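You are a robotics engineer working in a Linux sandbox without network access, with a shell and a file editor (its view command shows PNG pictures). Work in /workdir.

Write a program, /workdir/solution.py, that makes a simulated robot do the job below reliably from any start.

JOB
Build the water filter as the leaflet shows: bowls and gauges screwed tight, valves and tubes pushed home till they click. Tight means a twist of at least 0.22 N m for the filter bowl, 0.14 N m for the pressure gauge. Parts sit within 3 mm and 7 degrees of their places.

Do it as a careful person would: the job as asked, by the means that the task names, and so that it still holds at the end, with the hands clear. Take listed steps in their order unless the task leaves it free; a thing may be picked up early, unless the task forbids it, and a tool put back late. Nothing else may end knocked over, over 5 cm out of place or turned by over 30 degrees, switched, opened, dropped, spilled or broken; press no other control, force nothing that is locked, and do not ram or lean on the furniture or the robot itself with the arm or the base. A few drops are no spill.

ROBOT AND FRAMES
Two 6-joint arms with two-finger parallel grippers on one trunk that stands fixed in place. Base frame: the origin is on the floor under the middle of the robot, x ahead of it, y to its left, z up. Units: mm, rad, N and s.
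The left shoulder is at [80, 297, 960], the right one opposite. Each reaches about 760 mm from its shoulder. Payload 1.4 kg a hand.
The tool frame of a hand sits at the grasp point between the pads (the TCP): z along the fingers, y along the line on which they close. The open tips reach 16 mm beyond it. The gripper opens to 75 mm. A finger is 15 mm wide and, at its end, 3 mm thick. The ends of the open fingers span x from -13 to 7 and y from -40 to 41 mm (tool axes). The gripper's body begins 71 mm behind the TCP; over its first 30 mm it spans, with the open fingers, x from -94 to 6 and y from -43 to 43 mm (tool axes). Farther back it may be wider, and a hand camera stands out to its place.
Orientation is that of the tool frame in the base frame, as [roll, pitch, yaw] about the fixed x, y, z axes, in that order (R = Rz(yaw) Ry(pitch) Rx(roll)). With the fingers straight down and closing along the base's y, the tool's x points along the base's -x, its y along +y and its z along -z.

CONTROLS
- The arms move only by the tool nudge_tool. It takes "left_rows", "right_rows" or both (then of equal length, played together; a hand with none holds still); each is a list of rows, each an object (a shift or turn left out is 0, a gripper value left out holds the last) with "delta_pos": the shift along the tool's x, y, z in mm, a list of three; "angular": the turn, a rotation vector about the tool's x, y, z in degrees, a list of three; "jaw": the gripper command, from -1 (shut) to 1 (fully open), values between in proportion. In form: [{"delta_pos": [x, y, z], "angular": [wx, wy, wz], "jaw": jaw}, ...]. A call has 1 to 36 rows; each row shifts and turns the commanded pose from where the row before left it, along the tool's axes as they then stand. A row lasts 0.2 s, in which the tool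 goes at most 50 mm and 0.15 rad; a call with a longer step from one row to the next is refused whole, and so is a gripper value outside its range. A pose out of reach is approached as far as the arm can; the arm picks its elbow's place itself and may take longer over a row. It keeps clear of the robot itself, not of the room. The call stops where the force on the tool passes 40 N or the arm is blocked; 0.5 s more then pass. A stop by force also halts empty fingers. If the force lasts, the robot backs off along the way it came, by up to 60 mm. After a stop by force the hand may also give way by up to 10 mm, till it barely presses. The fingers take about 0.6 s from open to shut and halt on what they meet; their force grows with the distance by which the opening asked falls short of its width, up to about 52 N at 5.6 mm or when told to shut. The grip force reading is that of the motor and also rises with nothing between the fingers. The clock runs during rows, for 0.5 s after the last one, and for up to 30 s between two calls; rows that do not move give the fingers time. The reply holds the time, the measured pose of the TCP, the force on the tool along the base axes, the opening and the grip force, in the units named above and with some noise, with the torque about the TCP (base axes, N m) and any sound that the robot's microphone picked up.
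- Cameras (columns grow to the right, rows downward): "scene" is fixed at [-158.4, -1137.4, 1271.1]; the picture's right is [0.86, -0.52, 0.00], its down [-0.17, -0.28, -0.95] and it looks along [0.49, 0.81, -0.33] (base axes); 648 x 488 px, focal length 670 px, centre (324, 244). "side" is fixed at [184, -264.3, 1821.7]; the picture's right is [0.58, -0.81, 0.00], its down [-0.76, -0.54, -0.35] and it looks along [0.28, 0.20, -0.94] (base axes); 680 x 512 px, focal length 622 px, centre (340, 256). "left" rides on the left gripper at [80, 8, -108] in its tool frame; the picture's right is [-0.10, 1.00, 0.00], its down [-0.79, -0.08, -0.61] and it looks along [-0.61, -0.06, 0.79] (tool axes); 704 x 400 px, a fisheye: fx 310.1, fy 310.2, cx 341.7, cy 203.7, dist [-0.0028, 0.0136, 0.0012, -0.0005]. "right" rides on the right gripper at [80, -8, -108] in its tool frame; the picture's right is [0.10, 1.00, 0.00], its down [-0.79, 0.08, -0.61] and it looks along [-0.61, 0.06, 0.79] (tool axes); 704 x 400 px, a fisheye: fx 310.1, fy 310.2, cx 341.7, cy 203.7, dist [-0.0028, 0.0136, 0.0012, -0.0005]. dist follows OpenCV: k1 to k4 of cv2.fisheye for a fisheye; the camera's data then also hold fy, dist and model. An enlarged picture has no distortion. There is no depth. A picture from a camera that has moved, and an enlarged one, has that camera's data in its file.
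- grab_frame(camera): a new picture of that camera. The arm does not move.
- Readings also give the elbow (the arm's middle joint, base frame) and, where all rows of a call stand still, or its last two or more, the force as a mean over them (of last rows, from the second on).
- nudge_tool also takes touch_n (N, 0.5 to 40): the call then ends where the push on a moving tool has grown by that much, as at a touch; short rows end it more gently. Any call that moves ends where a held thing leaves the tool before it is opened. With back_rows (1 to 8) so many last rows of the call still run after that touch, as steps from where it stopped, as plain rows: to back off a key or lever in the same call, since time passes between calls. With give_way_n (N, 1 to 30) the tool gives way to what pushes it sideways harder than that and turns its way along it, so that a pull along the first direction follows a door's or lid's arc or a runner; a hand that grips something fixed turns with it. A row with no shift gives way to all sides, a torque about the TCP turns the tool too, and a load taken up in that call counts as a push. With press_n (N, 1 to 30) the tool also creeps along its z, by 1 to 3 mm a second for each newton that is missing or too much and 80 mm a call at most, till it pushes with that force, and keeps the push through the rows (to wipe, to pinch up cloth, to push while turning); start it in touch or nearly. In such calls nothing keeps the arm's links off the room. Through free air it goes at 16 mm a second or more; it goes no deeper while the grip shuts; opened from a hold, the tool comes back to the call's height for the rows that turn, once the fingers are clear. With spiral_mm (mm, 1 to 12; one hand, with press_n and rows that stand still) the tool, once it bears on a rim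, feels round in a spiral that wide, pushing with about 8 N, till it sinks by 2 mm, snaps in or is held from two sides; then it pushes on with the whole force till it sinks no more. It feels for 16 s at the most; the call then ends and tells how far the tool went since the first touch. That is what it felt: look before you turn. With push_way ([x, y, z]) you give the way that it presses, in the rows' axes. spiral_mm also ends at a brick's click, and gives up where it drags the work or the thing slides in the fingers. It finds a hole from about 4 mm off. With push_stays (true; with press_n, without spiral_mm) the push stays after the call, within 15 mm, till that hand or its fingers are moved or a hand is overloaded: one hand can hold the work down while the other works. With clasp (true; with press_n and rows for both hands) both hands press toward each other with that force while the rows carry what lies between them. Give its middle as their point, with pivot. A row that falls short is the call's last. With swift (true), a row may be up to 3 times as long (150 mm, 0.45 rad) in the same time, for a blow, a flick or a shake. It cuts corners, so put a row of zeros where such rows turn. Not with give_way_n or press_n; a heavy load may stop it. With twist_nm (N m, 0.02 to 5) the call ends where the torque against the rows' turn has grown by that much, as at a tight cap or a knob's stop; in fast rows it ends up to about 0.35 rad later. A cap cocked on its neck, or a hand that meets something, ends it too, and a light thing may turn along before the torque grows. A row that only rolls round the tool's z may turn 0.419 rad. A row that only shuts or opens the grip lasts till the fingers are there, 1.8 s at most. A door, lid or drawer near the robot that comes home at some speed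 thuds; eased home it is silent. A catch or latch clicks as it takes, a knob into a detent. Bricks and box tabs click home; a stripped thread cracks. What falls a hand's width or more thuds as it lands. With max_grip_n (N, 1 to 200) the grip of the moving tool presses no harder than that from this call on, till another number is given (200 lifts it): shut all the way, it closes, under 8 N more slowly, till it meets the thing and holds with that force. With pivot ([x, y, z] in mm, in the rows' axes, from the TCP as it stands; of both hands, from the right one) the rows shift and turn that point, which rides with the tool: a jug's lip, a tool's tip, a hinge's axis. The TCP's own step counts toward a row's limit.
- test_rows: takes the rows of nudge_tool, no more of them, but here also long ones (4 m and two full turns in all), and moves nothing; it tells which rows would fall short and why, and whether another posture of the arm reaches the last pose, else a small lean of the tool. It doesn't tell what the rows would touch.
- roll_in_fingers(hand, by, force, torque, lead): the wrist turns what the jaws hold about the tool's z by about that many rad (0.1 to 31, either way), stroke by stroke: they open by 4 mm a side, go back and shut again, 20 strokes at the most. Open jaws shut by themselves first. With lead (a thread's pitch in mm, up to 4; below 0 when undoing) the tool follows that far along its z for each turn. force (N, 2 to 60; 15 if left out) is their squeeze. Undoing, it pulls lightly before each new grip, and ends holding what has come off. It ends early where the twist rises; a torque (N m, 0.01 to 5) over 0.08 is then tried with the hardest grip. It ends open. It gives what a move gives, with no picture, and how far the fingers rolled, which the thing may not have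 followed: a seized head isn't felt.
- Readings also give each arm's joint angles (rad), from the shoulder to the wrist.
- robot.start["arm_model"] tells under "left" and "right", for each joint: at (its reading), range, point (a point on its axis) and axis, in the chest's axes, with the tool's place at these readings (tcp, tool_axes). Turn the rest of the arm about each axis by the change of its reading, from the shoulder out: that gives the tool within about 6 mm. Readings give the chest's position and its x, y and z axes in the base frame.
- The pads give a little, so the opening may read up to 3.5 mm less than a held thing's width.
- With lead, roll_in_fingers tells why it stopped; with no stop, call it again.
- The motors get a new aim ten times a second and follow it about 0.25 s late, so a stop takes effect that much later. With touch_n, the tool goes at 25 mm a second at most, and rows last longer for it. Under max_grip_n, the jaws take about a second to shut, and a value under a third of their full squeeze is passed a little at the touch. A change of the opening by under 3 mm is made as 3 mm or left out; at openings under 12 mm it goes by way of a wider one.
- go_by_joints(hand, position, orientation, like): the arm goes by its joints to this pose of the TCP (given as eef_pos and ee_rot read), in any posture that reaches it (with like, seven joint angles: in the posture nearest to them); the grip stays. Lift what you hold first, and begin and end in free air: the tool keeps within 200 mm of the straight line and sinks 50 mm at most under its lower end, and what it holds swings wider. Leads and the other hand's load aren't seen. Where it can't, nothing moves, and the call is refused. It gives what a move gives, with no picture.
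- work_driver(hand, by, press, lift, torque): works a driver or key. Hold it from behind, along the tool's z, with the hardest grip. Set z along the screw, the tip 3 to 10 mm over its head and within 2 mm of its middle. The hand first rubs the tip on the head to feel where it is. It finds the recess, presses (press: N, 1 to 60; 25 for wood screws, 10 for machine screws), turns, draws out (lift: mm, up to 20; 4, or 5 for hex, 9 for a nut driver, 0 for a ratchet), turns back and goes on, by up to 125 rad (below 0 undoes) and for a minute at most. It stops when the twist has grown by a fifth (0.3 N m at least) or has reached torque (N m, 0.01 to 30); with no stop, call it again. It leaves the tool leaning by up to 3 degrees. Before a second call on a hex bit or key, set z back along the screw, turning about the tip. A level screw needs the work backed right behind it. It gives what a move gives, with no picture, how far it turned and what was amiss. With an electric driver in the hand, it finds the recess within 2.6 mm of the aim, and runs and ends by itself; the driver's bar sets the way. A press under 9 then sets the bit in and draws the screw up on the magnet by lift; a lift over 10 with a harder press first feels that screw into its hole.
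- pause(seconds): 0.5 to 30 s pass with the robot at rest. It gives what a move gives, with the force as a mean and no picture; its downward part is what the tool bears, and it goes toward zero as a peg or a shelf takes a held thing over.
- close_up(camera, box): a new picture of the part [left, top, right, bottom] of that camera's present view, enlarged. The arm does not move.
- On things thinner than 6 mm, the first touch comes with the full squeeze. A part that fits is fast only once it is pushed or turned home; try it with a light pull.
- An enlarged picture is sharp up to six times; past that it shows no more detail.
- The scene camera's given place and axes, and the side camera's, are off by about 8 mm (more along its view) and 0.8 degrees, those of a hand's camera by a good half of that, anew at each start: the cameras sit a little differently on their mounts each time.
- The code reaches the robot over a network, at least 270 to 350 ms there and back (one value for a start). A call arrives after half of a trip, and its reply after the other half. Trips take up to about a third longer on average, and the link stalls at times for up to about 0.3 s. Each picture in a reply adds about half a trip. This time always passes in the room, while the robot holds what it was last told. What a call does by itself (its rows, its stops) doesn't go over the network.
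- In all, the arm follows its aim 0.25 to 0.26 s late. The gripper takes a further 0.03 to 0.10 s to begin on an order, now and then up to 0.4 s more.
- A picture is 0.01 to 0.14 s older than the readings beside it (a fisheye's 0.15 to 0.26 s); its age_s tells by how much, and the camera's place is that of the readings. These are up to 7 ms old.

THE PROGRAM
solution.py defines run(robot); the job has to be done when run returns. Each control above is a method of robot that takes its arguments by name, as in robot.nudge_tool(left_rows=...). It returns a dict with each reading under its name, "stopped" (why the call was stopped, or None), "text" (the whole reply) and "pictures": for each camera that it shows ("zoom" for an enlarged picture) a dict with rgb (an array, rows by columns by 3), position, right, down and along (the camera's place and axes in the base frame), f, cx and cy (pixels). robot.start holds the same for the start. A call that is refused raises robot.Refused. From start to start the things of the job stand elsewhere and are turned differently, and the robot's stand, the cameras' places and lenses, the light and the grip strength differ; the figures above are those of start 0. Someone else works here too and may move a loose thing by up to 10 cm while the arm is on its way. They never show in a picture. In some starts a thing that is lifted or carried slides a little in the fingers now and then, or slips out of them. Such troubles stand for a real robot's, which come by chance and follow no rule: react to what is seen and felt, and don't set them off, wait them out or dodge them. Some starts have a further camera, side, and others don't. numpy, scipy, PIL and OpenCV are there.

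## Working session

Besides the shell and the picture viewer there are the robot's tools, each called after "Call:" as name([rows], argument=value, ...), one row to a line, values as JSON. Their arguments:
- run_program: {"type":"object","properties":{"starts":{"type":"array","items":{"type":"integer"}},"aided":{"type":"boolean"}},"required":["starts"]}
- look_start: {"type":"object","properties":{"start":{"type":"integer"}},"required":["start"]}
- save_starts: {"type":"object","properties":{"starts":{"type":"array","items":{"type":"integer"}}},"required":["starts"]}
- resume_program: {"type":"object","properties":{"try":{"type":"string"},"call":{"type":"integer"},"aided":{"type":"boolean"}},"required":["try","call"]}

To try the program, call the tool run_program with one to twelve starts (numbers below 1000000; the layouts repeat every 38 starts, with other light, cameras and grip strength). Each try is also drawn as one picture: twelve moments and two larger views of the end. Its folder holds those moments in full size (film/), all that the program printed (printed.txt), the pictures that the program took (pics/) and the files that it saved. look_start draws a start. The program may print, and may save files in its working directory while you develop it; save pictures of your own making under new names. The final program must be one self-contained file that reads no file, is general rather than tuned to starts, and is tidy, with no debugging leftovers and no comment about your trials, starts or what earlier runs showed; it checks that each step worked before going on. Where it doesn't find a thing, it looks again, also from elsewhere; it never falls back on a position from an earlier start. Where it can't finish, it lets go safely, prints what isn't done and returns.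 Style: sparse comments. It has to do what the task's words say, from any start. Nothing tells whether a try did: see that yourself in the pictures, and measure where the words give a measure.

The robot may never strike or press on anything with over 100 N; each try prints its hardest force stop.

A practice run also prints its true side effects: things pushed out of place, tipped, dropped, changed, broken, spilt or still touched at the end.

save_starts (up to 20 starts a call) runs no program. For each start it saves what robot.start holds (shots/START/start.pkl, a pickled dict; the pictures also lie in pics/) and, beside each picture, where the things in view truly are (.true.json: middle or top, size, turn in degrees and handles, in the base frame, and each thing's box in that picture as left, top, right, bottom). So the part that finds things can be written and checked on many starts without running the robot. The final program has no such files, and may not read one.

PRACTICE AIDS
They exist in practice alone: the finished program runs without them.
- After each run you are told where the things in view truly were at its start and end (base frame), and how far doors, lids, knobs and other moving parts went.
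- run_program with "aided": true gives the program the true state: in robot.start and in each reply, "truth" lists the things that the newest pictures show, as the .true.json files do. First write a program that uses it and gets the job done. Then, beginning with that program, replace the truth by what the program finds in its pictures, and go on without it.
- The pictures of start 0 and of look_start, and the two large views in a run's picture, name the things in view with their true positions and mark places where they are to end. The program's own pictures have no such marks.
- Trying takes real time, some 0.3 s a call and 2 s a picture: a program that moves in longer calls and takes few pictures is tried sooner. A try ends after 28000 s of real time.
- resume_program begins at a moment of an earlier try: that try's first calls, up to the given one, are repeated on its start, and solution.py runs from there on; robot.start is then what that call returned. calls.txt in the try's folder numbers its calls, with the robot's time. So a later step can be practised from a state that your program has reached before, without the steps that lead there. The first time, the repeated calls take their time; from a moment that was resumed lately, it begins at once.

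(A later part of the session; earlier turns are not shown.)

```bash
cd /workdir/dev; cat p5_bench.py
```

```text
# ---------------------------------------------------------------- finding things and ways

STANDOFF, SPARE = 48.0, 13.0


def blobs(mask, least):
    _, _, stats, centres = cv2.connectedComponentsWithStats(mask.astype(np.uint8))
    return centres[1:][stats[1:, 4] >= least]


def corners(centre, radius):
    return centre + radius * np.vstack([np.eye(3), -np.eye(3)])


def manifold_guesses(view):
    """Poses of the manifold that three evenly spaced blue spots suggest."""
    spots, guesses = view.on_level(blobs(closeness(view.tint, PAINT['blue']) > 0.45, 6), 56.0)[:40], []
    for a, b in itertools.permutations(spots, 2):
        miss = norm(spots - (a + b) / 2).min()
        if 115 < norm(a - b) < 215 and miss < 8 and a[1] - b[1] > abs(a[0] - b[0]):
            yaw = np.arctan2(b[0] - a[0], a[1] - b[1])
            guesses.append((miss + abs(norm(a - b) - 160) / 6, shift(*(a + b)[:2] / 2) @ rz(yaw) @ shift(-NECKS[1][0])))
    return [T for _, T in sorted(guesses, key=lambda g: g[0])[:8]]


def guesses(view, kind, rests, others, count, fallen):
    """The rest poses at which the picture's colours best suit this kind of part; a fallen one may lie on the manifold."""
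    new = view.unexplained(others)
    maps = {p: cv2.GaussianBlur(closeness(view.tint, PAINT[p]) * new, (0, 0), 2) for p in {probe[-1] for probe in kind.probes}}
    anything = cv2.dilate(np.max(list(maps.values()), 0), np.ones((9, 9)))
    x, y = grid(np.arange(BENCH_X[0] - 5, BENCH_X[1] - 10, 5.0), np.arange(BENCH_Y[0] - 5, BENCH_Y[1] + 6, 5.0))
    z, poses, scores = level(x, y) * fallen, [], []
    for rest in rests:
        middle = apply(rest, [0, 0, kind.height / 2])
        p = np.c_[x, y, z] + middle
        uv = view.pixel(p)
        keep = view.shows(uv, 10) & (norm(p - view.T[:3, 3]) < 650)
        if kind is not GASKET:
            keep &= anything[tuple(np.clip(uv, 0, view.size - 1).astype(int).T[::-1])] > 0.4
        keep[keep] = clearance(p[keep, None], 0, others, -10) > 3
        for yaw in np.arange(0, 360, 360 if abs(rest[2, 2]) > 0.7 else 10) * DEG * keep.any():
            T = rz(yaw) @ rest
            side = unit(np.cross(view.T[:3, 3] - p[keep], T[:3, 2]))
            toward, score = np.cross(T[:3, 2], side), 0
            for *at, ahead, aside, weight, paint in kind.probes:
                uv = view.pixel(p[keep] - middle + apply(T, at) + ahead * toward + aside * side)
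                score += weight * view.shows(uv) * maps[paint][tuple(np.clip(uv, 0, view.size - 1).astype(int).T[::-1])]
            best = np.argsort(-score)[:300]
            poses += list(shift(x[keep][best], y[keep][best], z[keep][best]) @ T)
            scores += list(score[best] / sum(max(probe[-2], 0) for probe in kind.probes))
    chosen = []
    for k in np.argsort(scores)[::-1][:3000]:
        if scores[k] < 0.22 or len(chosen) == count:
            break
        here = apply(poses[k], kind.middle)
        if all(norm(apply(T, kind.middle) - here) > 0.6 * kind.radius for T in chosen):
            chosen.append(poses[k])
    return chosen


def looseness(part, T, mm):
    """How a resting part may be off: mostly along the bench, and turned if that shows."""
    spin, tilt = 0.01 if part.kind.round and abs(T[2, 2]) > 0.7 else min(1.5 * mm, 10), 0.3 + mm / 15
    return spread([mm, mm, 0.4 + mm / 15], [tilt, tilt, spin])


def spun(prior, kind, T):
    """A round part's turn about its own axis does not show; a valve's may be a little off."""
    axis = np.outer(np.r_[0, 0, 0, T[:3, 2]], np.r_[0, 0, 0, T[:3, 2]])
    return (np.eye(6) - axis) @ prior @ (np.eye(6) - axis) + (not kind.round) * (3 * DEG) ** 2 * axis


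def alike(kind, T, eye):
    """The rest poses that look much like T from the eye."""
    middle = apply(T, [0, 0, kind.height / 2])
    heading = np.arctan2(T[1, 2], T[0, 2])
    if kind is GASKET and not level(*middle[:2]):
        return [shift(*(eye + (middle - eye) * (eye[2] - r[2, 3] - 3) / (eye[2] - middle[2]))[:2]) @ r for r in kind.rests]
    if abs(T[2, 2]) > 0.7:
        return [T] if kind.round else list(T @ rz(HEADINGS[::4]))
    return [shift(*middle[:2], level(*middle[:2])) @ rz(heading + a) @ rest for rest in kind.rests if abs(rest[2, 2]) < 0.7
            for a in (0, np.pi)[:1 + (kind is BOWL)]]


def weigh(view, body, others, prior, clear=0.5):
    """Fits a body to the picture. Returns how well it is borne out (0 to 1), and the fit."""
    fit = view.fit([body], others, body.centre, prior)
    shown, colour = view.cover(body.at(motion(fit.step, body.centre) @ body.T), others)
    return np.sqrt(fit.share * colour) * min(shown / clear, fit.count / 20, 1) - 0.005 * fit.strain, fit


class Bench:
    """What is known of the bench, and how the arms get about over it."""

    def __init__(self, robot):
        self.robot, self.rng = robot, np.random.default_rng(0)
        self.arms = [Arm(robot, 'left'), Arm(robot, 'right')]
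        self.parts = [Part(k) for k in [GASKET] * 3 + [BOWL] * 3 + VALVES + TUBES + CARTRIDGES[::-1] + [GAUGE] * 2]
        self.leaflet = LEAFLET.at(shift(85))
        self.furniture = [MANIFOLD, self.leaflet]
        self.surveyed = False

    def bodies(self, *leave):
        return self.furniture + [p for p in self.parts if p.T is not None and p not in leave]

    def placed(self, kind):
        return [p for p in self.parts if p.kind is kind and p.T is not None]

    def obstacles(self, arm, *leave):
        other = self.arms[arm is self.arms[0]].frames(self.arms[arm is self.arms[0]].q)
        limbs = [Body([], other[-1], [box((-125, 105), (-65, 65), (-215, 16), 'any')]),
                 Body([], other[2], [Rod(60, 0, FORE + 40, 'any')])]
        return self.bodies(*leave) + limbs + [arm.stand, WALL]

    # ---- ways

    def room(self, arm, q, gap=None):
        unseen = max([p.kind.height for p in self.lost()], default=0.0) if self.surveyed else 130.0
        return clearance(*arm.balls(q, gap, arm.load), self.obstacles(arm), unseen)

    def route(self, arm, goal, gap):
        """Joint waypoints to the goal that keep clear of everything; a load is carried low."""
        ends = np.array([arm.q, goal])
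        tips, tight = arm.frames(ends)[-1][:, :3, 3], self.room(arm, ends, gap) - 1.5

        def clear(a, b):
            q = np.linspace(a, b, int(abs(b - a).max() / 0.04) + 2)
            need = (tight + 0.2 * norm(arm.frames(q)[-1][:, None, :3, 3] - tips)).min(1)
            return all((self.room(arm, q[k::3], gap) >= np.minimum(need[k::3], 22)).all() for k in range(min(3, len(q))))

        way = [goal] if clear(*ends) else self.detour(ends, clear)
        if arm.load:
            way = [q for a, b in zip([arm.q, *way], way) for q in np.linspace(a, b, int(abs(b - a).max() / 0.2) + 2)[1:]]
            for step, k in itertools.product((50, 50, 25, 25, 12), range(len(way) - 1)):
                q = arm.joints(shift(z=-step) @ arm.frames(way[k])[-1])
                if slack(q) > 0.1 and self.room(arm, q[None], gap)[0] > 24 and clear([arm.q, *way][k], q) and clear(q, way[k + 1]):
                    way[k] = q
        return way

    def detour(self, ends, clear):
        for noise in (0.08, 0.25, 0.5) * 2:
            raised = np.c_[ends[:, 0], [[-0.25, 1.35, 1.3, 0, 0]] * 2]
            vias = ends + self.rng.uniform(0.1, 1, (24, 2, 1)) * (raised - ends) * self.rng.uniform(0.3, 1, (24, 2, 6))
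            vias = np.clip(vias + self.rng.normal(0, noise, vias.shape), LOW + 0.1, HIGH - 0.1)
            near = [list(itertools.islice((v for v in sorted(vias[:, k], key=lambda v: norm(v - ends[k])) if clear(ends[k], v)), 8))
                    for k in (0, 1)]
            ways = [[a, ends[1]] for a in near[0]] + [[ends[0], b] for b in near[1]] + [[a, b] for a in near[0] for b in near[1]]
            for a, b in sorted(ways, key=lambda w: norm(np.diff([ends[0], *w, ends[1]], axis=0)).sum()):
                if clear(a, b):
                    return [a, b, ends[1]]
        raise Trouble('no free way')

    def travel(self, arm, goal, gap=None):
        """Moves to joint angles; the fingers take the given opening on the way."""
        way = self.route(arm, goal, None if gap is None else max(gap, arm.gap))
        if arm.follow(way, 11.0 if arm.load else 36.0, gap=gap):
            raise Trouble('the arm met something on its way')

    def back_off(self, arm):
        """Takes an empty hand out of a tight place, each time by the roomiest straight way."""
        arm.relax(min(arm.gap + SPARE * (arm.squeeze > 3), OPEN))
        for _ in range(3):
            if self.room(arm, arm.q[None])[0] > 18:
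                return
            back = -arm.T[:3, 2]
            ways = unit(np.vstack([back, Z, back + Z + self.rng.normal(0, 0.8, (40, 3))]))
            q = arm.joints(shift(*np.multiply.outer(ways.T, [6, 14, 26, 40])) @ arm.T)
            worth = self.room(arm, q).mean(1) + 3 * ways @ back + self.rng.normal(0, 0.5, len(ways)) - 99 * (slack(q).min(1) < 0.03)
            arm.follow(list(q[np.argmax(worth)]), 10.0)

    def rest_pose(self, arm):
        return np.array([0.75 * arm.side, -0.3, 1.6, 1.35, 0, 0])

    def use(self, arm):
        """Takes the other arm out of the way."""
        other = self.arms[arm is self.arms[0]]
        if abs(other.q - self.rest_pose(other)).max() > 0.1:
            self.travel(other, self.rest_pose(other))

    def face(self, arm, target, distance, whim=0.3):
        """Moves to a pose from which the camera has a free view of the target; whim makes it vary."""
        self.use(arm)
        n, rand = 500, self.rng.uniform
        out = target - arm.base(arm.x)[:3, 3]
        T = aim(np.arctan2(out[1], out[0]) + rand(-1, 1, n), rand(-0.2, 1.0, n), rand(-1.2, 1.2, n))
        sight = (T @ arm.mount @ rx(rand(0.2, 0.5, n)))[:, :3, 2]
        eyes = target - sight * distance * rand(0.9, 1.3, (n, 1))
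        T[:, :3, 3] = eyes - T[:, :3, :3] @ arm.mount[:3, 3]
        q = arm.joints(T)
        cost = 2 * sight[:, 2] + 0.15 * norm(q - arm.q) + norm(eyes - target) / distance + rand(0, whim, n)
        cost[(slack(q) < 0.15) | (sight[:, 2] > -0.4)] = np.inf
        for k in np.argsort(cost)[:min(60, np.isfinite(cost).sum())]:
            if self.room(arm, q[k:k + 1], OPEN)[0] > 24 and cast(eyes[k], sight[k:k + 1], self.bodies())[0] > norm(eyes[k] - target) - 70:
                return self.travel(arm, q[k])
        raise Trouble('no place to look from')

    # ---- seeing

    def fix(self, arm, view, pivot):
        """Corrects the arm's pose by what the picture shows of the manifold."""
        marks = [MANIFOLD] + [p for p in self.parts if p.fitted and p.kind in [BOWL, *VALVES]]
        others = [b for b in self.bodies() if b not in marks] + arm.own()
        fit = view.fit(marks, others, pivot, 2 * arm.doubt(view, pivot) + spread(1, 0.2))
        if fit.share < 0.45 or fit.count < 25:
            return False
        arm.learn(view, pivot, fit, spread(0.25, 0.08))
        return True

    def around(self, arm, part, T):
        """What may hide the part or lie behind it; a tube stands in something."""
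        foot = [STUMP.at(shift(*T[:2, 3]))] if part.kind in TUBES and T[2, 2] > 0.7 and T[2, 3] > 2 else []
        return self.bodies(part) + arm.own() + foot

    def see(self, arm, view, part, poses, least=0.5, clear=0.4):
        """Takes the best of these poses for the part, if the picture bears it out. A fallen part may lean on something."""
        fits = []
        for T, leaning in itertools.product(poses, range(1 + part.fallen)):
            pivot = apply(T, part.middle)
            noise = spun(spread(2 * part.doubt, 2 * part.doubt), part.kind, T) if leaning else looseness(part, T, part.doubt)
            prior = 2 * arm.doubt(view, pivot) + noise + spread(1.0, 0.5)
            worth, fit = weigh(view, part.at(T), self.around(arm, part, T), prior, clear)
            worth -= 0.08 * leaning
            if worth > least and all(norm(p.centre - pivot - fit.step[:3]) > 10 for p in self.placed(part.kind) if p is not part):
                fits.append((worth * fit.count ** 0.3, fit, T, pivot, noise))
        if fits:
            _, fit, T, pivot, noise = max(fits, key=lambda f: f[0])
            part.T = motion(arm.learn(view, pivot, fit, noise + spread(0.5, 0.5)), pivot) @ T
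            part.T = self.right_way(view, part, part.T, self.around(arm, part, T))
        return bool(fits)

    def vacant(self, p):
        inside = BENCH_X[0] - 12 < p[0] < BENCH_X[1] and abs(p[1]) < BENCH_Y[1] + 12
        return inside and all(body.gap(p) > -2 for body in self.bodies())

    def right_way(self, view, part, T, others):
        """Finds a valve's lever, and by it the upper end, toward which it reaches farther."""
        if part.kind.round:
            return T
        ways = T @ rz(HEADINGS)
        (count, found), down = np.transpose([view.agreement(part.at(way), others) for way in ways]), ways[:, 2, 0]
        likely = (3 + 0.025 * count[0]) * np.sum([HEADINGS == 0, down > 0.4], 0) - 999 * (down > 0.65) * (HEADINGS > 0)
        best = np.argmax(found - count / 2 + likely)
        if part.sure and best == 0:
            return T
        T = ways[best]
        ways = [T, T @ shift(z=part.kind.height) @ rx(np.pi)]
        scores = [view.agreement(part.at(way), others)[1] + 4 * (way[2, 1] < -0.3 or way[2, 2] > 0.7) for way in ways]
        part.sure = abs(scores[0] - scores[1]) > 12
        return ways[np.argmax(scores)]

    def first_sight(self, arm):
        """Finds the manifold with this arm's camera, and the camera's colour balance."""
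        view = arm.look(corners(np.zeros(3), 400))
        pixels = view.rgb[::4, ::4].reshape(-1, 3)
        bright = pixels[np.argsort(-pixels.min(1))[:len(pixels) // 25]]
        view.recolour(170 / np.median(bright, 0))
        fits = [(view.fit([MANIFOLD.at(T)], [LEAFLET.at(T @ shift(85))] + arm.own(), T[:3, 3], spread(18, 4)), T)
                for T in manifold_guesses(view)]
        fit, T = max(fits, key=lambda f: f[0].count * f[0].share, default=(Fit(), None))
        if fit.share < 0.5 or fit.count < 40:
            return False
        step, info = between(np.eye(4), motion(fit.step, T[:3, 3]) @ T), inv(spread(4, 1))
        arm.learn(view, np.zeros(3), Fit(step, info=info, pull=info @ step), spread(1, 0.2))
        uv = view.pixel([(-40, y, DECK) for y in range(-120, 121, 8)])
        arm.balance = view.balance * 182 / np.quantile(sample(view.rgb, uv[None])[0], 0.6, 0)
        return True

    def see_fingers(self, arm, view):
        tool = copy.copy(view)
        tool.T, tool.ground = arm.eye(arm.x), 'any'
        H = arm.seeming(arm.eye, tool.T, np.zeros(3), arm.x)[1]
        fit = tool.fit([hand_body(arm.gap).at(np.eye(4))], [], np.zeros(3), 2 * H @ arm.P @ H.T + spread(0.7, 0.2))
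        if fit.share > 0.5:
            arm.learn(tool, np.zeros(3), fit, spread(0.8, 1.0), arm.eye)
            view.T = arm.camera(arm.x)
        return fit.share > 0.5

    def calibrate(self, arm):
        self.use(arm)
        for heading, shoulder in [(-0.55, -0.3), (-0.3, -0.45), (-0.85, -0.4), (-0.5, 0.0), (0.0, -0.5)]:
            self.travel(arm, np.array([heading * arm.side, shoulder, 1.35 - shoulder, 1.4, 0, 0]), OPEN)
            if self.first_sight(arm):
                break
        else:
            raise Trouble('the manifold is not to be seen')
        fixes = fingers = 0
        for _ in range(14):
            with contextlib.suppress(Trouble):
                self.face(arm, np.array([0, self.rng.uniform(-60, 60), 30]), 300, 3.0)
            view = arm.look(np.vstack([corners(np.zeros(3), 130), corners(arm.T[:3, 3], 45)]))
            fingers += self.see_fingers(arm, view)
            fixes += self.fix(arm, view, np.zeros(3))
            if fixes >= 6 and fingers >= 2:
                break
        if fixes < 4:
            raise Trouble('the manifold is not seen well enough')
        self.see_leaflet(arm, arm.look(np.array([(60, -260, 0), (60, 260, 0), (170, 0, 130)])))

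    def search(self, arm, view, least, thorough):
        """Looks for the lost parts in a wide picture, and makes sure of each in an enlarged one."""
        eye = view.T[:3, 3]
        for kind in dict.fromkeys(p.kind for p in self.lost()):
            missing, found = sorted((p for p in self.lost() if p.kind is kind), key=lambda p: not p.fallen), []
            part, fallen = missing[0], missing[0].fallen
            usual = [r for r in kind.rests if fallen or any(abs(r[2, 2] - p.home[2, 2]) < 0.3 for p in missing)]
            for guess in guesses(view, kind, kind.rests if thorough else usual, self.bodies() + arm.own(), len(missing) + 2, fallen):
                for T in alike(kind, guess, eye) if kind is BOWL else [guess]:
                    pivot = apply(T, kind.middle)
                    prior = arm.doubt(view, pivot) + looseness(part, T, 7)
                    worth, fit = weigh(view, kind.at(T), self.around(arm, part, T), prior, least + 0.2)
                    odd = 0.12 * all(abs(T[2, 2] - r[2, 2]) > 0.3 for r in usual)
                    found.append((worth - odd, least + odd, motion(fit.step * [1, 1, 0, 0, 0, 1], pivot) @ T))
            for worth, needed, T in sorted(found, key=lambda f: -f[0]):
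                if missing and worth > least - 0.1 and self.vacant(apply(T, kind.middle)):
                    missing[0].doubt, missing[0].sure = 5.0, kind.round
                    closer = arm.look(corners(apply(T, kind.middle), 1.2 * kind.radius + 15))
                    if self.see(arm, closer, missing[0], alike(kind, T, eye), needed, least + 0.2):
                        missing.pop(0)

    def review(self, arm, view):
        """Forgets loose parts that should show plainly in the picture and do not."""
        for part in self.parts:
            if part.T is not None and not part.fitted and norm(part.centre - view.T[:3, 3]) < 420:
                others = self.around(arm, part, part.T)
                if view.cover(part, others)[0] > 0.8:
                    prior = 2 * arm.doubt(view, part.centre) + looseness(part, part.T, 5)
                    if weigh(view, part, others, prior)[0] < 0.3:
                        part.home, part.T = part.T, None

    def lost(self):
        return [p for p in self.parts if p.T is None and not any(arm.load and arm.load[0] is p for arm in self.arms)]

    def survey(self):
        """Looks over the bench until every part is found."""
        places = np.array([(x, y * s, 20) for s in (1, -1) for x, y in ((-120, 110), (-130, 380), (110, 390))], float)
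        if self.surveyed and self.lost():
            near = self.lost()[0].home[:3, 3]
            places = np.vstack([[*near[:2], 20], places[np.argsort(norm(places - near))]])
        for turn, place in itertools.product(range(4), places):
            if not self.lost():
                break
            arm = self.arms[int(place[1] < 0)]
            with contextlib.suppress(Trouble):
                self.face(arm, place, 360 - 30 * turn, 0.3 + turn)
                view = arm.look(corners(place, 220))
                self.review(arm, view)
                self.search(arm, view, max(0.62 - 0.05 * turn, 0.5), turn > 0)

    def find_furniture(self):
        """Places the rack under the gaskets and the holder round the tubes."""
        for body, kinds, across in ((RACK, [GASKET], 90), (HOLDER, TUBES, 0)):
            spots = [p.T[:3, 3] for p in self.parts if p.kind in kinds and p.T is not None and p.T[2, 3] > 2]
            if len(spots) > 1:
                a, b = max(itertools.combinations(spots, 2), key=lambda ends: norm(ends[0] - ends[1]))
                self.furniture.append(body.at(shift(*(a + b)[:2] / 2) @ rz(np.arctan2(b[1] - a[1], b[0] - a[0]) + across * DEG)))

    def see_leaflet(self, arm, view):
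        pivot = self.leaflet.T[:3, 3]
        fit = view.fit([self.leaflet], [MANIFOLD] + arm.own(), pivot, spread([6, 20, 0.3], [0.1, 0.1, 2]))
        if fit.share > 0.5 and fit.count > 25:
            self.leaflet.T = motion(fit.step * [1, 1, 0, 0, 0, 1], pivot) @ self.leaflet.T
```

```bash
cd /workdir/dev; cat p6_plan.py p7_hand.py
```

```text
# ---------------------------------------------------------------- choosing grasps

Move = collections.namedtuple('Move', 'cost arm grip heading goal last')


class Seat:
    """Where a part is to end, and heights above that: where it enters its fitting, up to where it then
    slides freely, where it is brought in, and where it is let go."""

    def __init__(self, kind, at, z, entry, free, lift, drop=0.0):
        self.kind, self.T, self.begun, self.part, self.strokes = kind, shift(*at, z), None, None, []
        self.entry, self.free, self.lift, self.drop = entry, free, lift, drop

    @property
    def turns(self):
        return self.strokes[-1][0] if self.strokes else 0.0

    def holds(self, T):
        return norm((T - self.T)[:2, 3]) < 20


def steps():
    """The leaflet's steps, in order."""
    return [[Seat(GASKET, p, DECK, 19.4, 9, 45, drop=9) for p in NECKS],
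            [Seat(k, p, NECK_TOP, 15.1, 0, 30) for k, p in zip(CARTRIDGES, NECKS)],
            [Seat(BOWL, p, DECK + 6, 13.4, 8.7, 112, drop=8) for p in NECKS],
            [Seat(GAUGE, p, DECK, 10.8, 5, 26) for p in STUDS],
            [Seat(k, p, DECK + 4, 15.7, 1, 35) for k, p in zip(VALVES, STUBS)],
            [Seat(k, p, DECK + 34, 18, 2, 48) for k, p in zip(TUBES, STUBS)]]


def penalty(margin, least, poor, good):
    """What a small margin costs: little down to a poor one, then steeply more."""
    want = np.maximum((good - margin) / (good - poor), 0)
    return np.where(margin > least, 3 * want ** 2 + 25 * np.maximum(want - 1, 0), np.inf)


@functools.cache
def possible(kind):
    """Which grasps leave the hand clear of the part itself."""
    free = np.zeros(kind.grasps.shape[:2], bool)
    for k, width in enumerate(kind.widths):
        poses = [(kind.grasps[k], width + 1, 0.2), (kind.grasps[k] @ shift(z=-15), width + SPARE, 1)]
        free[k] = np.all([clearance(apply(T, hand_balls(gap, 0)[:, :3]), hand_balls(gap, 0)[:, 3], [kind.at(np.eye(4))], -1e3) > least
                          for T, gap, least in poses], 0)
    return free


class Planner:
    """Finds the way of a part to its seat, by up to three rests on the bench."""

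    def __init__(self, bench, part):
        self.bench, self.part, self.kind = bench, part, part.kind
        steep = np.minimum(abs(self.kind.tilts), abs(np.pi - self.kind.tilts))
        self.each = (1 + 0.3 * steep ** 2 + 8 * (self.kind.levels > self.kind.height))[:, None]

    def over_bench(self, T):
        sunk = min(apply(T, part_balls(self.kind)[:, :3])[:, 2].min(), 0)
        free, up = possible(self.kind).copy(), (shift(z=-sunk) @ T @ self.kind.grasps)[..., 2, :]
        for width in np.unique(self.kind.widths):
            balls, some = hand_balls(width + SPARE, 0), self.kind.widths == width
            free[some] &= (up[some] @ np.c_[balls[:, :3], np.ones(len(balls))].T - balls[:, 3]).min(-1) > 0.5
        return free

    def reach(self, T, allowed, lift=30.0):
        """Cost of each hand, grip and heading for the part at T, by the joints alone."""
        cost, tools = np.full((2, *allowed.shape), np.inf), T @ self.kind.grasps[allowed]
        for side, arm in enumerate(self.bench.arms):
            margin = slack(arm.joints(tools))
            some = margin > 0.03
            for way in (shift(z=lift) @ tools[some], tools[some] @ shift(z=-STANDOFF)):
                margin[some] = np.minimum(margin[some], slack(arm.joints(way)) + 0.02)
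            snagged = sum((norm(tools[:, :3, 3] - S[:3, 3]) < 70) & (np.sum(tools[:, :3, :3] * S[:3, :3], (1, 2)) > 2.85) for S in arm.snags)
            cost[side][allowed] = penalty(margin, 0.03, 0.1, 0.45) + 3 * snagged
        return cost

    def crowding(self, T, cost, ways, weight=1.0):
        """Adds the cost of what stands near the hand at T and after these moves (up, back)."""
        for side, arm in enumerate(self.bench.arms):
            bodies = self.bench.bodies(self.part) + [WALL, arm.stand]
            for width in np.unique(self.kind.widths):
                some = np.isfinite(cost[side]) & (self.kind.widths == width)[:, None]
                if some.any():
                    tools = T @ self.kind.grasps[some]
                    room = [clearance(*arm.balls(arm.joints(shift(z=up) @ tools @ shift(z=-back)), width + (SPARE if up == 0 else 0)),
                                      bodies, -4, 12) for up, back in ways]
                    cost[side][some] += weight * penalty(np.min(room, 0), -1.5, 1.5, 10)
        return cost

    def handling(self, T, lift=30.0):
        ways = [(0, 0), (0, STANDOFF / 2), (0, STANDOFF), (lift / 2, 0), (lift, 0)]
        allowed = self.over_bench(T)
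        if self.kind is GASKET and T[2, 3] < 20:
            # a ring squashes in the grip, and the fingertips must not meet its rack as they follow
            tips = apply(T @ self.kind.grasps, hand_balls(37, 0)[:, :3])
            allowed &= clearance(tips, 0, self.bench.furniture, -1e3) > 0
        return self.crowding(T, self.reach(T, allowed, lift), ways)

    def hidden(self, T):
        """Whether something stands between the camera and the part at T, just before each grasp."""
        eyes, middle = (T @ self.kind.grasps @ shift(z=-STANDOFF) @ camera_mount(0))[..., None, :3, 3], apply(T, self.kind.middle)
        return clearance(middle + (eyes - middle) * np.linspace(0.3, 0.9, 8)[:, None], 0, self.bench.bodies(self.part), -99) < 0

    def finishing(self, seat):
        cost = self.handling(shift(z=seat.drop) @ seat.T, seat.lift - seat.drop) + 1.5 * self.each
        tilts = self.kind.tilts[:, None]
        # a push should be straight and short; a tube seen end-on and a ring seen edge-on are hard to place
        if self.kind in TUBES:
            cost += 0.06 * (self.kind.levels[:, None] - 48) + 25 * np.maximum(0.15 - tilts, 0)
        return cost + (self.kind in VALVES + TUBES) * 3 * tilts ** 2 + (self.kind is GASKET) * 40 * np.maximum(tilts - 0.45, 0)

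    def wrench(self, T):
        """The arm, the first grasp and the clockwise angle of the strokes that best screw the part at T."""
        allowed, ways = self.over_bench(T) & (self.kind.widths == self.kind.widths.min())[:, None], [(0, 0), (0, STANDOFF / 2), (0, STANDOFF)]
        cost = [self.crowding(S, self.reach(S, allowed, 0.0), ways, 6.0) for S in T @ rz(np.array([0, 5, 10]) * DEG)]
        cost, spans = np.stack(cost, -1).reshape(2, -1, 72), np.arange(4, 22)
        worst = np.maximum.accumulate([np.roll(cost, k, -1) for k in range(22)])[spans]
        total = worst + 90 / spans[:, None, None, None] + 2 * self.each
        span, side, grip, heading = best = np.unravel_index(np.argmin(total), total.shape)
        if np.isinf(total[best]):
            raise Trouble('no way to turn it')
        return self.bench.arms[side], rz(5 * heading * DEG) @ self.kind.grasps[grip, 0], 5 * spans[span] * DEG

    def rests(self, lying, step):
        """Free places to put the part down: poses, their rough costs, and the cost of using them."""
        kind, radius = self.kind, self.kind.widths.max() / 2
        x, y = grid(np.arange(BENCH_X[0] + radius + 22, 200, step), np.arange(-480, 481, step + 10))
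        ways = [rz(a) @ rest for rest in kind.rests if abs(rest[2, 2]) < 0.5 for a in HEADINGS[::2]] if lying else [shift()]
        for way in ways:
            allowed = self.over_bench(way) if lying or kind.round else np.repeat(self.over_bench(way).any(1)[:, None], 24, 1)
            axis = np.c_[x, y, 0 * x + 3][:, None] + apply(way, np.outer(np.linspace(0, kind.height, 5), Z)) * [1, 1, 0]
            room = clearance(axis, radius, self.bench.bodies(self.part), -1e3, 60)
            edge = np.minimum(axis[..., 0] - BENCH_X[0], BENCH_Y[1] - abs(axis[..., 1])).min(1)
            for k in np.flatnonzero((room > 16) & (edge > radius + 20)):
                T = shift(x[k], y[k]) @ way
                cost, price = self.reach(T, allowed), 1 + lying + 20 / room[k] + 40 / edge[k] + 8 * (kind in TUBES)
                for j in range(0, 24, 24 if lying or kind.round else 2):
                    yield T @ rz(HEADINGS[j]), np.where(self.over_bench(way) if j == 0 else possible(kind), np.roll(cost, -j, -1), np.inf), price

    def spare(self, arm):
        """Where the held part can be put down as it is held: where it came from, or else at a free place in easy reach."""
        homes, foot = [] if self.kind in TUBES else [self.part.home], arm.base(arm.x)[:2, 3]
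        others = (T @ rz(a) for lying in (False, True)
                  for T, *_ in sorted(self.rests(lying, 60), key=lambda r: r[2] + abs(norm(r[0][:2, 3] - foot) - 400) / 100)
                  for a in HEADINGS[:24 if self.kind.round else 1])
        for T in itertools.chain(homes, others):
            q = arm.joints(shift(z=[0, 30]) @ T @ inv(arm.load[1]))
            if slack(q).min() > 0.03 and clearance(*arm.balls(q), self.bench.obstacles(arm), -4).min() > 0:
                return T
        raise Trouble('no place to put it down')

    def pinching(self, arm, T, gap):
        """The least margin (about mm) of each tool pose: in reach, clear of all, and meeting the part from opposite sides."""
        pads = np.array([(x, y, z) for y in np.arange(-gap / 2, gap / 2, 1.5) for x in (-3, 4) for z in (13, 9, 3, -5)])
        points = apply(T, pads)
        depth, rows = self.part.gap(points), np.arange(len(T))
        touch = np.array([points[rows, np.argmax(np.where(depth < 0, s * pads[:, 1], -99) - depth, 1)] + s * T[:, :3, 1] for s in (1, -1)])
        a, b = unit(self.part.gap(touch[:, :, None] + np.eye(3)) - self.part.gap(touch[:, :, None] - np.eye(3)))
        square = np.minimum(np.sum(unit(touch[0] - touch[1]) * (a - b), 1), np.sum(T[:, :3, 1] * (a - b), 1)) / 2
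        margins = [-depth.min(1), 30 * (square - 0.8), 6 - 13 * norm(a + b)]
        for back in (0, 15, STANDOFF):
            q = arm.joints(T @ shift(z=-back))
            balls = arm.balls(q, gap)
            margins += [25 * slack(q), clearance(*balls, self.bench.bodies(self.part) + [WALL, arm.stand], -1), clearance(*balls, [self.part], -99) - 2]
        return np.min(margins, 0)

    def pinch(self, arm):
        """For a part that no planned grip can take: a grasp and an opening that will do to draw it along the bench, or None."""
        centre, rng, found = self.part.centre, self.bench.rng, []
        out = centre - arm.base(arm.x)[:3, 3]
        for gap in np.minimum(self.kind.widths.min() + np.array([SPARE, 24, 42]), OPEN):
            best = np.array([[np.arctan2(out[1], out[0]), 0.7, 0, *centre]])
            for scale in np.outer(0.75 ** np.arange(11), [0.5, 0.3, 0.8, self.part.radius / 2, self.part.radius / 2, 8]):
                tries = np.vstack([best, best[rng.integers(len(best), size=700)] + scale * rng.standard_normal((700, 6))])
                T = shift(*tries[:, 3:].T) @ aim(*tries[:, :3].T) @ shift(z=-10)
                margin = self.pinching(arm, T, gap)
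                best = tries[np.argsort(-margin)[:20]]
            found.append((margin.max(), inv(self.part.T) @ T[margin.argmax()], gap))
        margin, grasp, gap = max(found, key=lambda f: f[0] - 0.02 * f[2])
        return (grasp, gap) if margin > 0.3 else None

    def drag(self, arm):
        """Two shifts: one draws the pinched part to a roomier place in easier reach, the other also sets it down there."""
        part, ends = self.part, self.bench.rng.uniform(-130, 130, (400, 1, 3)) * [1, 1, 0]
        low = apply(part.T, part_balls(self.kind)[:, :3])[:, 2].min()
        ways = shift(*np.moveaxis(np.hstack([ends * np.linspace(0.1, 1, 8)[:, None] + 4 * Z, ends + (2 - low) * Z]), -1, 0))
        q, at = arm.joints(ways @ arm.T), part.centre + ends[:, 0]
        room = clearance(*arm.balls(q, None, (part, inv(arm.T) @ part.T)), self.bench.obstacles(arm, part), -99)
        cost = abs(norm((at - arm.base(arm.x)[:3, 3])[:, :2]) - 420) / 10 - room.mean(1) / 2 - room[:, -1] / 2
        edge = np.minimum(at[:, 0] - BENCH_X[0], BENCH_Y[1] - abs(at[:, 1])) - part.radius
        cost[(slack(q).min(1) < 0) | (room.min(1) < -1) | (edge < 20)] = np.inf
        if np.isinf(cost.min()):
            raise Trouble(f'no way to draw the {self.kind.name} in')
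        return ways[cost.argmin(), -2:]

    def plan(self, seat):
        """The next move, with the cost of all that remain."""
        def least(cost):
            return cost.min(-1, keepdims=True) if self.kind.round else cost

        spins = np.array([0, 7.5 * DEG][:1 + self.kind.round])
        # a ring that hangs on its neck is only set right, not taken off
        hangs = self.kind is GASKET and seat.holds(self.part.T)
        start = np.concatenate([self.handling(T, 8.0 if hangs else 30.0) + 4 * self.hidden(T) for T in self.part.T @ rz(spins)], -1)
        end = self.finishing(seat)
        stages = [([], 4.5), (self.rests(False, 40), 11), (self.rests(True, 90), 18), (self.rests(True, 47), np.inf)]
        poses, costs, prices, exact = [seat.T], [end], [0.0], {0}
        for rests, extra in [([], np.inf)] if hangs else stages:
            for T, cost, price in rests:
                if np.isfinite(cost).any():
                    poses.append(T), costs.append(cost.astype(np.float32)), prices.append(price)
            table = np.array([least(c) for c in costs], np.float32)
            for _ in range(80):
                # onward[n][k]: the least cost from resting at place k, with n more moves at most
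                onward = [np.r_[0, [np.inf] * (len(poses) - 1)]]
                leave = [table[0]]
                for _ in range(3):
                    onward.append(np.r_[0, (table[1:] + self.each + leave[-1]).min((1, 2, 3), initial=np.inf) + prices[1:]])
                    leave.append((table + onward[-1][:, None, None, None]).min(0))
                here, way = least(start), []
                for n in (3, 2, 1, 0):
                    total = here + self.each + leave[n]
                    grip = np.unravel_index(np.argmin(total), total.shape)
                    way.append((total[grip], grip, int(np.argmin(table[(slice(None), *grip)] + onward[n]))))
                    here = table[way[-1][2]]
                    if way[-1][2] == 0:
                        break
                rough = {k for *_, k in way} - exact
                if not rough or np.isinf(way[0][0]):
                    break
                for k in rough:
                    costs[k] = self.handling(poses[k])
                    table[k] = least(costs[k])
                exact |= rough
            total, (side, grip, heading), k = way[0]
            if not rough and total < least(end).min() + extra:
                take, put = (c[side, grip].argmin() if self.kind.round else heading for c in (start, costs[k]))
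                take = np.add.outer(spins, HEADINGS).flat[take]
                return Move(total, self.bench.arms[side], grip, take, poses[k] @ rz(HEADINGS[put] - take), k == 0)
        raise Trouble('no way to take it there')


# ---------------------------------------------------------------- handling

class Hands(Bench):
    """Takes parts, carries them and puts them down."""

    def refresh(self, arm, part):
        """Looks at a part and its neighbours from above. Returns whether all are where they were."""
        near = [p for p in self.parts if p.T is not None and not p.fitted and norm(p.centre - part.centre) < 170]
        before = [p.centre for p in near]
        self.face(arm, part.centre, 250)
        view = arm.look(corners(part.centre, 150))
        self.review(arm, view)
        for p in sorted(near, key=lambda p: p is part):
            if p.T is not None:
                p.doubt = 3.0
                self.see(arm, view, p, [p.T], 0.6, 0.7)
        return all(p.T is not None and norm(p.centre - c) < 6 for p, c in zip(near, before))

    def come_to(self, arm, part, grasp, gap):
        """Looks at the part from just before a grasp, and brings the open fingers round it."""
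        back = shift(z=-STANDOFF)
        self.use(arm)
        self.travel(arm, arm.joints(part.T @ grasp @ back), gap)
        part.home = part.T
        for part.doubt in (4.0, 1.5, 1.0):
            arm.settle(part.T @ grasp @ back, 3.0)
            view = arm.look(corners(part.centre, 1.1 * part.radius + 12))
            if not self.see(arm, view, part, [part.T], 0.36):
                part.T = None
            if part.T is None or norm(between(part.home, part.T)[3:]) > 20 * DEG:
                raise Trouble(f'the {part.kind.name} is not as it was')
            if part.doubt < 4 and norm(between(arm.T, part.T @ grasp @ back)[:3]) < 5:
                break
        self.reach_in(arm, part.T @ grasp)

    def draw_in(self, part):
        """Draws a part that lies too far out, or too close to something, to a better place. It is then to be looked for anew."""
        for arm in sorted(self.arms, key=lambda a: norm(part.centre - a.base(a.x)[:3, 3])):
            hold = Planner(self, part).pinch(arm)
            if hold:
                self.come_to(arm, part, *hold)
                along, down = Planner(self, part).drag(arm)
                arm.grip(7.0)
                start = arm.T
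                if arm.gap > 5 and not (arm.line(shift(z=3) @ start, 2.0) or arm.line(along @ start, 6.0)):
                    arm.line(down @ start, 4.0, free=False)
                part.T = arm.T @ inv(start) @ part.T
                arm.relax()
                self.back_off(arm)
                break
        part.home, part.T, part.fallen = part.T, None, part.fallen or not hold

    def take(self, arm, part, grip, heading):
        kind = part.kind
        self.come_to(arm, part, rz(heading) @ kind.grasps[grip, 0], min(kind.widths[grip] + SPARE, OPEN))
        arm.grip(kind.force)
        arm.load, part.home, part.T = (part, inv(arm.T) @ part.T), part.T, None
        part.gripped = part.taken = arm.load[1]
        if not kind.widths[grip] * (0.5 if kind is GASKET else 0.95) - 4 < arm.gap < kind.widths[grip] + 4:
            arm.load = None
            raise Trouble(f'the fingers missed the {kind.name}')
        if not self.at_neck(arm):
            self.lift(arm, self.held(arm)[2, 3] + 20)
            self.check_grip(arm)

    def lift(self, arm, least=0.0):
        """Raises the held part straight up, clear of the manifold's fittings. One that will not come is let go."""
        part, (x, y, z) = arm.load[0], self.held(arm)[:3, 3]
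        clear = (100 + 50 * (part.kind is BOWL)) * (MANIFOLD.gap([x, y, 10]) < 0)
        top, loose = max(clear, least), not clear and part.kind not in TUBES
        if z < top:
            # a stretched arm sags under its load, so a small rise tells only of a part in a fitting
            part.fast = bool(arm.line(shift(z=30) @ arm.T, free=loose) or not loose and self.held(arm)[2, 3] < z + 13)
            if part.fast:
                self.let_go(arm)
                raise Trouble(f'the {part.kind.name} does not come up')
        if self.held(arm)[2, 3] < top:
            arm.line(shift(z=top + 4 - self.held(arm)[2, 3]) @ arm.T)

    def reach_in(self, arm, goal):
        arm.settle(goal @ shift(z=-14), 2.0)
        arm.settle(goal, 1.2)

    def held(self, arm):
        return arm.T @ arm.load[1]

    def squashed(self, arm):
        return arm.load[0].kind is GASKET and arm.gap < 51

    def at_neck(self, arm):
        """Whether the hand holds a ring that has sprung round on a neck; lifted far off it, it drops."""
        x, y, z = self.held(arm)[:3, 3]
        return arm.load[0].kind is GASKET and not self.squashed(arm) and norm(np.subtract(NECKS, (x, y))).min() < 20 and z < 66

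    def look_held(self, arm, extra=()):
        return arm.look(np.vstack([apply(self.held(arm), part_balls(arm.load[0].kind)[:, :3]), corners(arm.T[:3, 3], 50), *extra]))

    def see_held(self, arm, view, prior=None, least=10):
        """Corrects how the part lies in the fingers. Every fit starts from how it was gripped, lest errors add up."""
        part, pivot = arm.load[0], arm.T[:3, 3]
        view.T, view.contrast = arm.camera(arm.x), 0.01
        if prior is None:
            prior = spread([2, 0.5, 2], [1, 6, 1], arm.T) if part.kind is GASKET else spread([0.8, 0.5, 0.8], [1, 1, 1], arm.T)
        T = arm.T @ part.gripped
        fit = view.fit([part.at(T)], self.bodies() + arm.own()[:1], pivot, spun(prior, part.kind, T))
        if fit.share < 0.4 + 0.015 * norm(fit.step[:3]) or fit.count < least or self.squashed(arm):
            return 0.0
        if part.kind is not GAUGE or norm(fit.step[:3]) > 2:
            arm.load = part, inv(arm.T) @ motion(fit.step, pivot) @ T
        return fit.share

    def measure_grip(self, arm):
        """Finds out, where the held part shows all round, whether it has slid. Returns whether it was seen."""
        if self.squashed(arm):
            return False
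        part, view = arm.load[0], self.look_held(arm)
        close = self.see_held(arm, view, None if part.kind is GASKET else spread([1.5, 1, 1.5], [1.2, 2.5, 1.2], arm.T))
        load = arm.load
        wide = close < 0.9 and self.see_held(arm, view, spread([5, 1, 5], [2, 9, 2], arm.T), 20) > max(close + 0.1, 0.55)
        arm.load = arm.load if wide else load
        part.gripped = arm.load[1]
        return bool(close or wide)

    def check_grip(self, arm):
        self.measure_grip(arm)
        part, now = arm.load
        if norm((inv(now) - inv(part.taken))[:3, 3]) > 6.5:
            raise Trouble(f'the {part.kind.name} has slid in the fingers')

    def let_go(self, arm):
        """Opens the fingers a little and backs them off."""
        arm.relax()
        part = arm.load[0]
        part.T, arm.load = self.held(arm), None
        arm.relax(min(max(arm.gap, part.kind.widths.min()) + SPARE, OPEN))
        arm.line(arm.T @ shift(z=-STANDOFF))

    def bring(self, arm, T):
        """Carries the held part to a pose, or a little above it if that leaves more room."""
        q = arm.joints(shift(z=[0, 8, 16]) @ T @ inv(arm.load[1]))
        self.travel(arm, q[np.argmax(self.room(arm, q) + 200 * np.minimum(slack(q), 0.1))])

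    def lower(self, arm, goal, height):
        """Takes the held part's lower end straight to a height above its goal."""
        return arm.line(shift(*(goal[:3, 3] + height * Z - self.held(arm)[:3, 3])) @ arm.T, 4.0, free=False)

    def put_down(self, arm, T):
        part = arm.load[0]
        self.bring(arm, shift(z=30) @ T)
        self.measure_grip(arm)
        arm.settle(shift(z=8) @ T @ inv(arm.load[1]), 1.5)
        self.lower(arm, T, -3)
        self.let_go(arm)
        part.T = part.home = shift(*(part.centre - apply(T, part.middle))[:2]) @ T
        part.fallen = False

    def look_over(self, arm, at):
        """Looks at the held part and the manifold round a place, and corrects what is known of both."""
        view = self.look_held(arm, [[(0, np.clip(at[1] + y, -180, 180), DECK) for y in (-120, 120)], corners(at, 60)])
        self.fix(arm, view, at)
        return self.see_held(arm, view)

    def align(self, arm, goal, tolerance=4.0, rise=9.0):
        """Brings the held part to a pose over the manifold."""
        for _ in range(6):
            arm.settle(goal @ inv(arm.load[1]), tolerance, arm.load[1][:3, 3], rise)
            before = self.held(arm)
            seen = self.look_over(arm, goal[:3, 3] - 20 * Z) or self.measure_grip(arm)
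            miss = between(self.held(arm), goal)
            if seen and norm(between(before, self.held(arm))[:3]) < 2 and norm(miss[:2]) < tolerance + 0.5 and norm(miss[3:]) < 3 * DEG:
                return
        if not seen or norm(miss[:2]) > 5:
            raise Trouble('the part could not be lined up')
```

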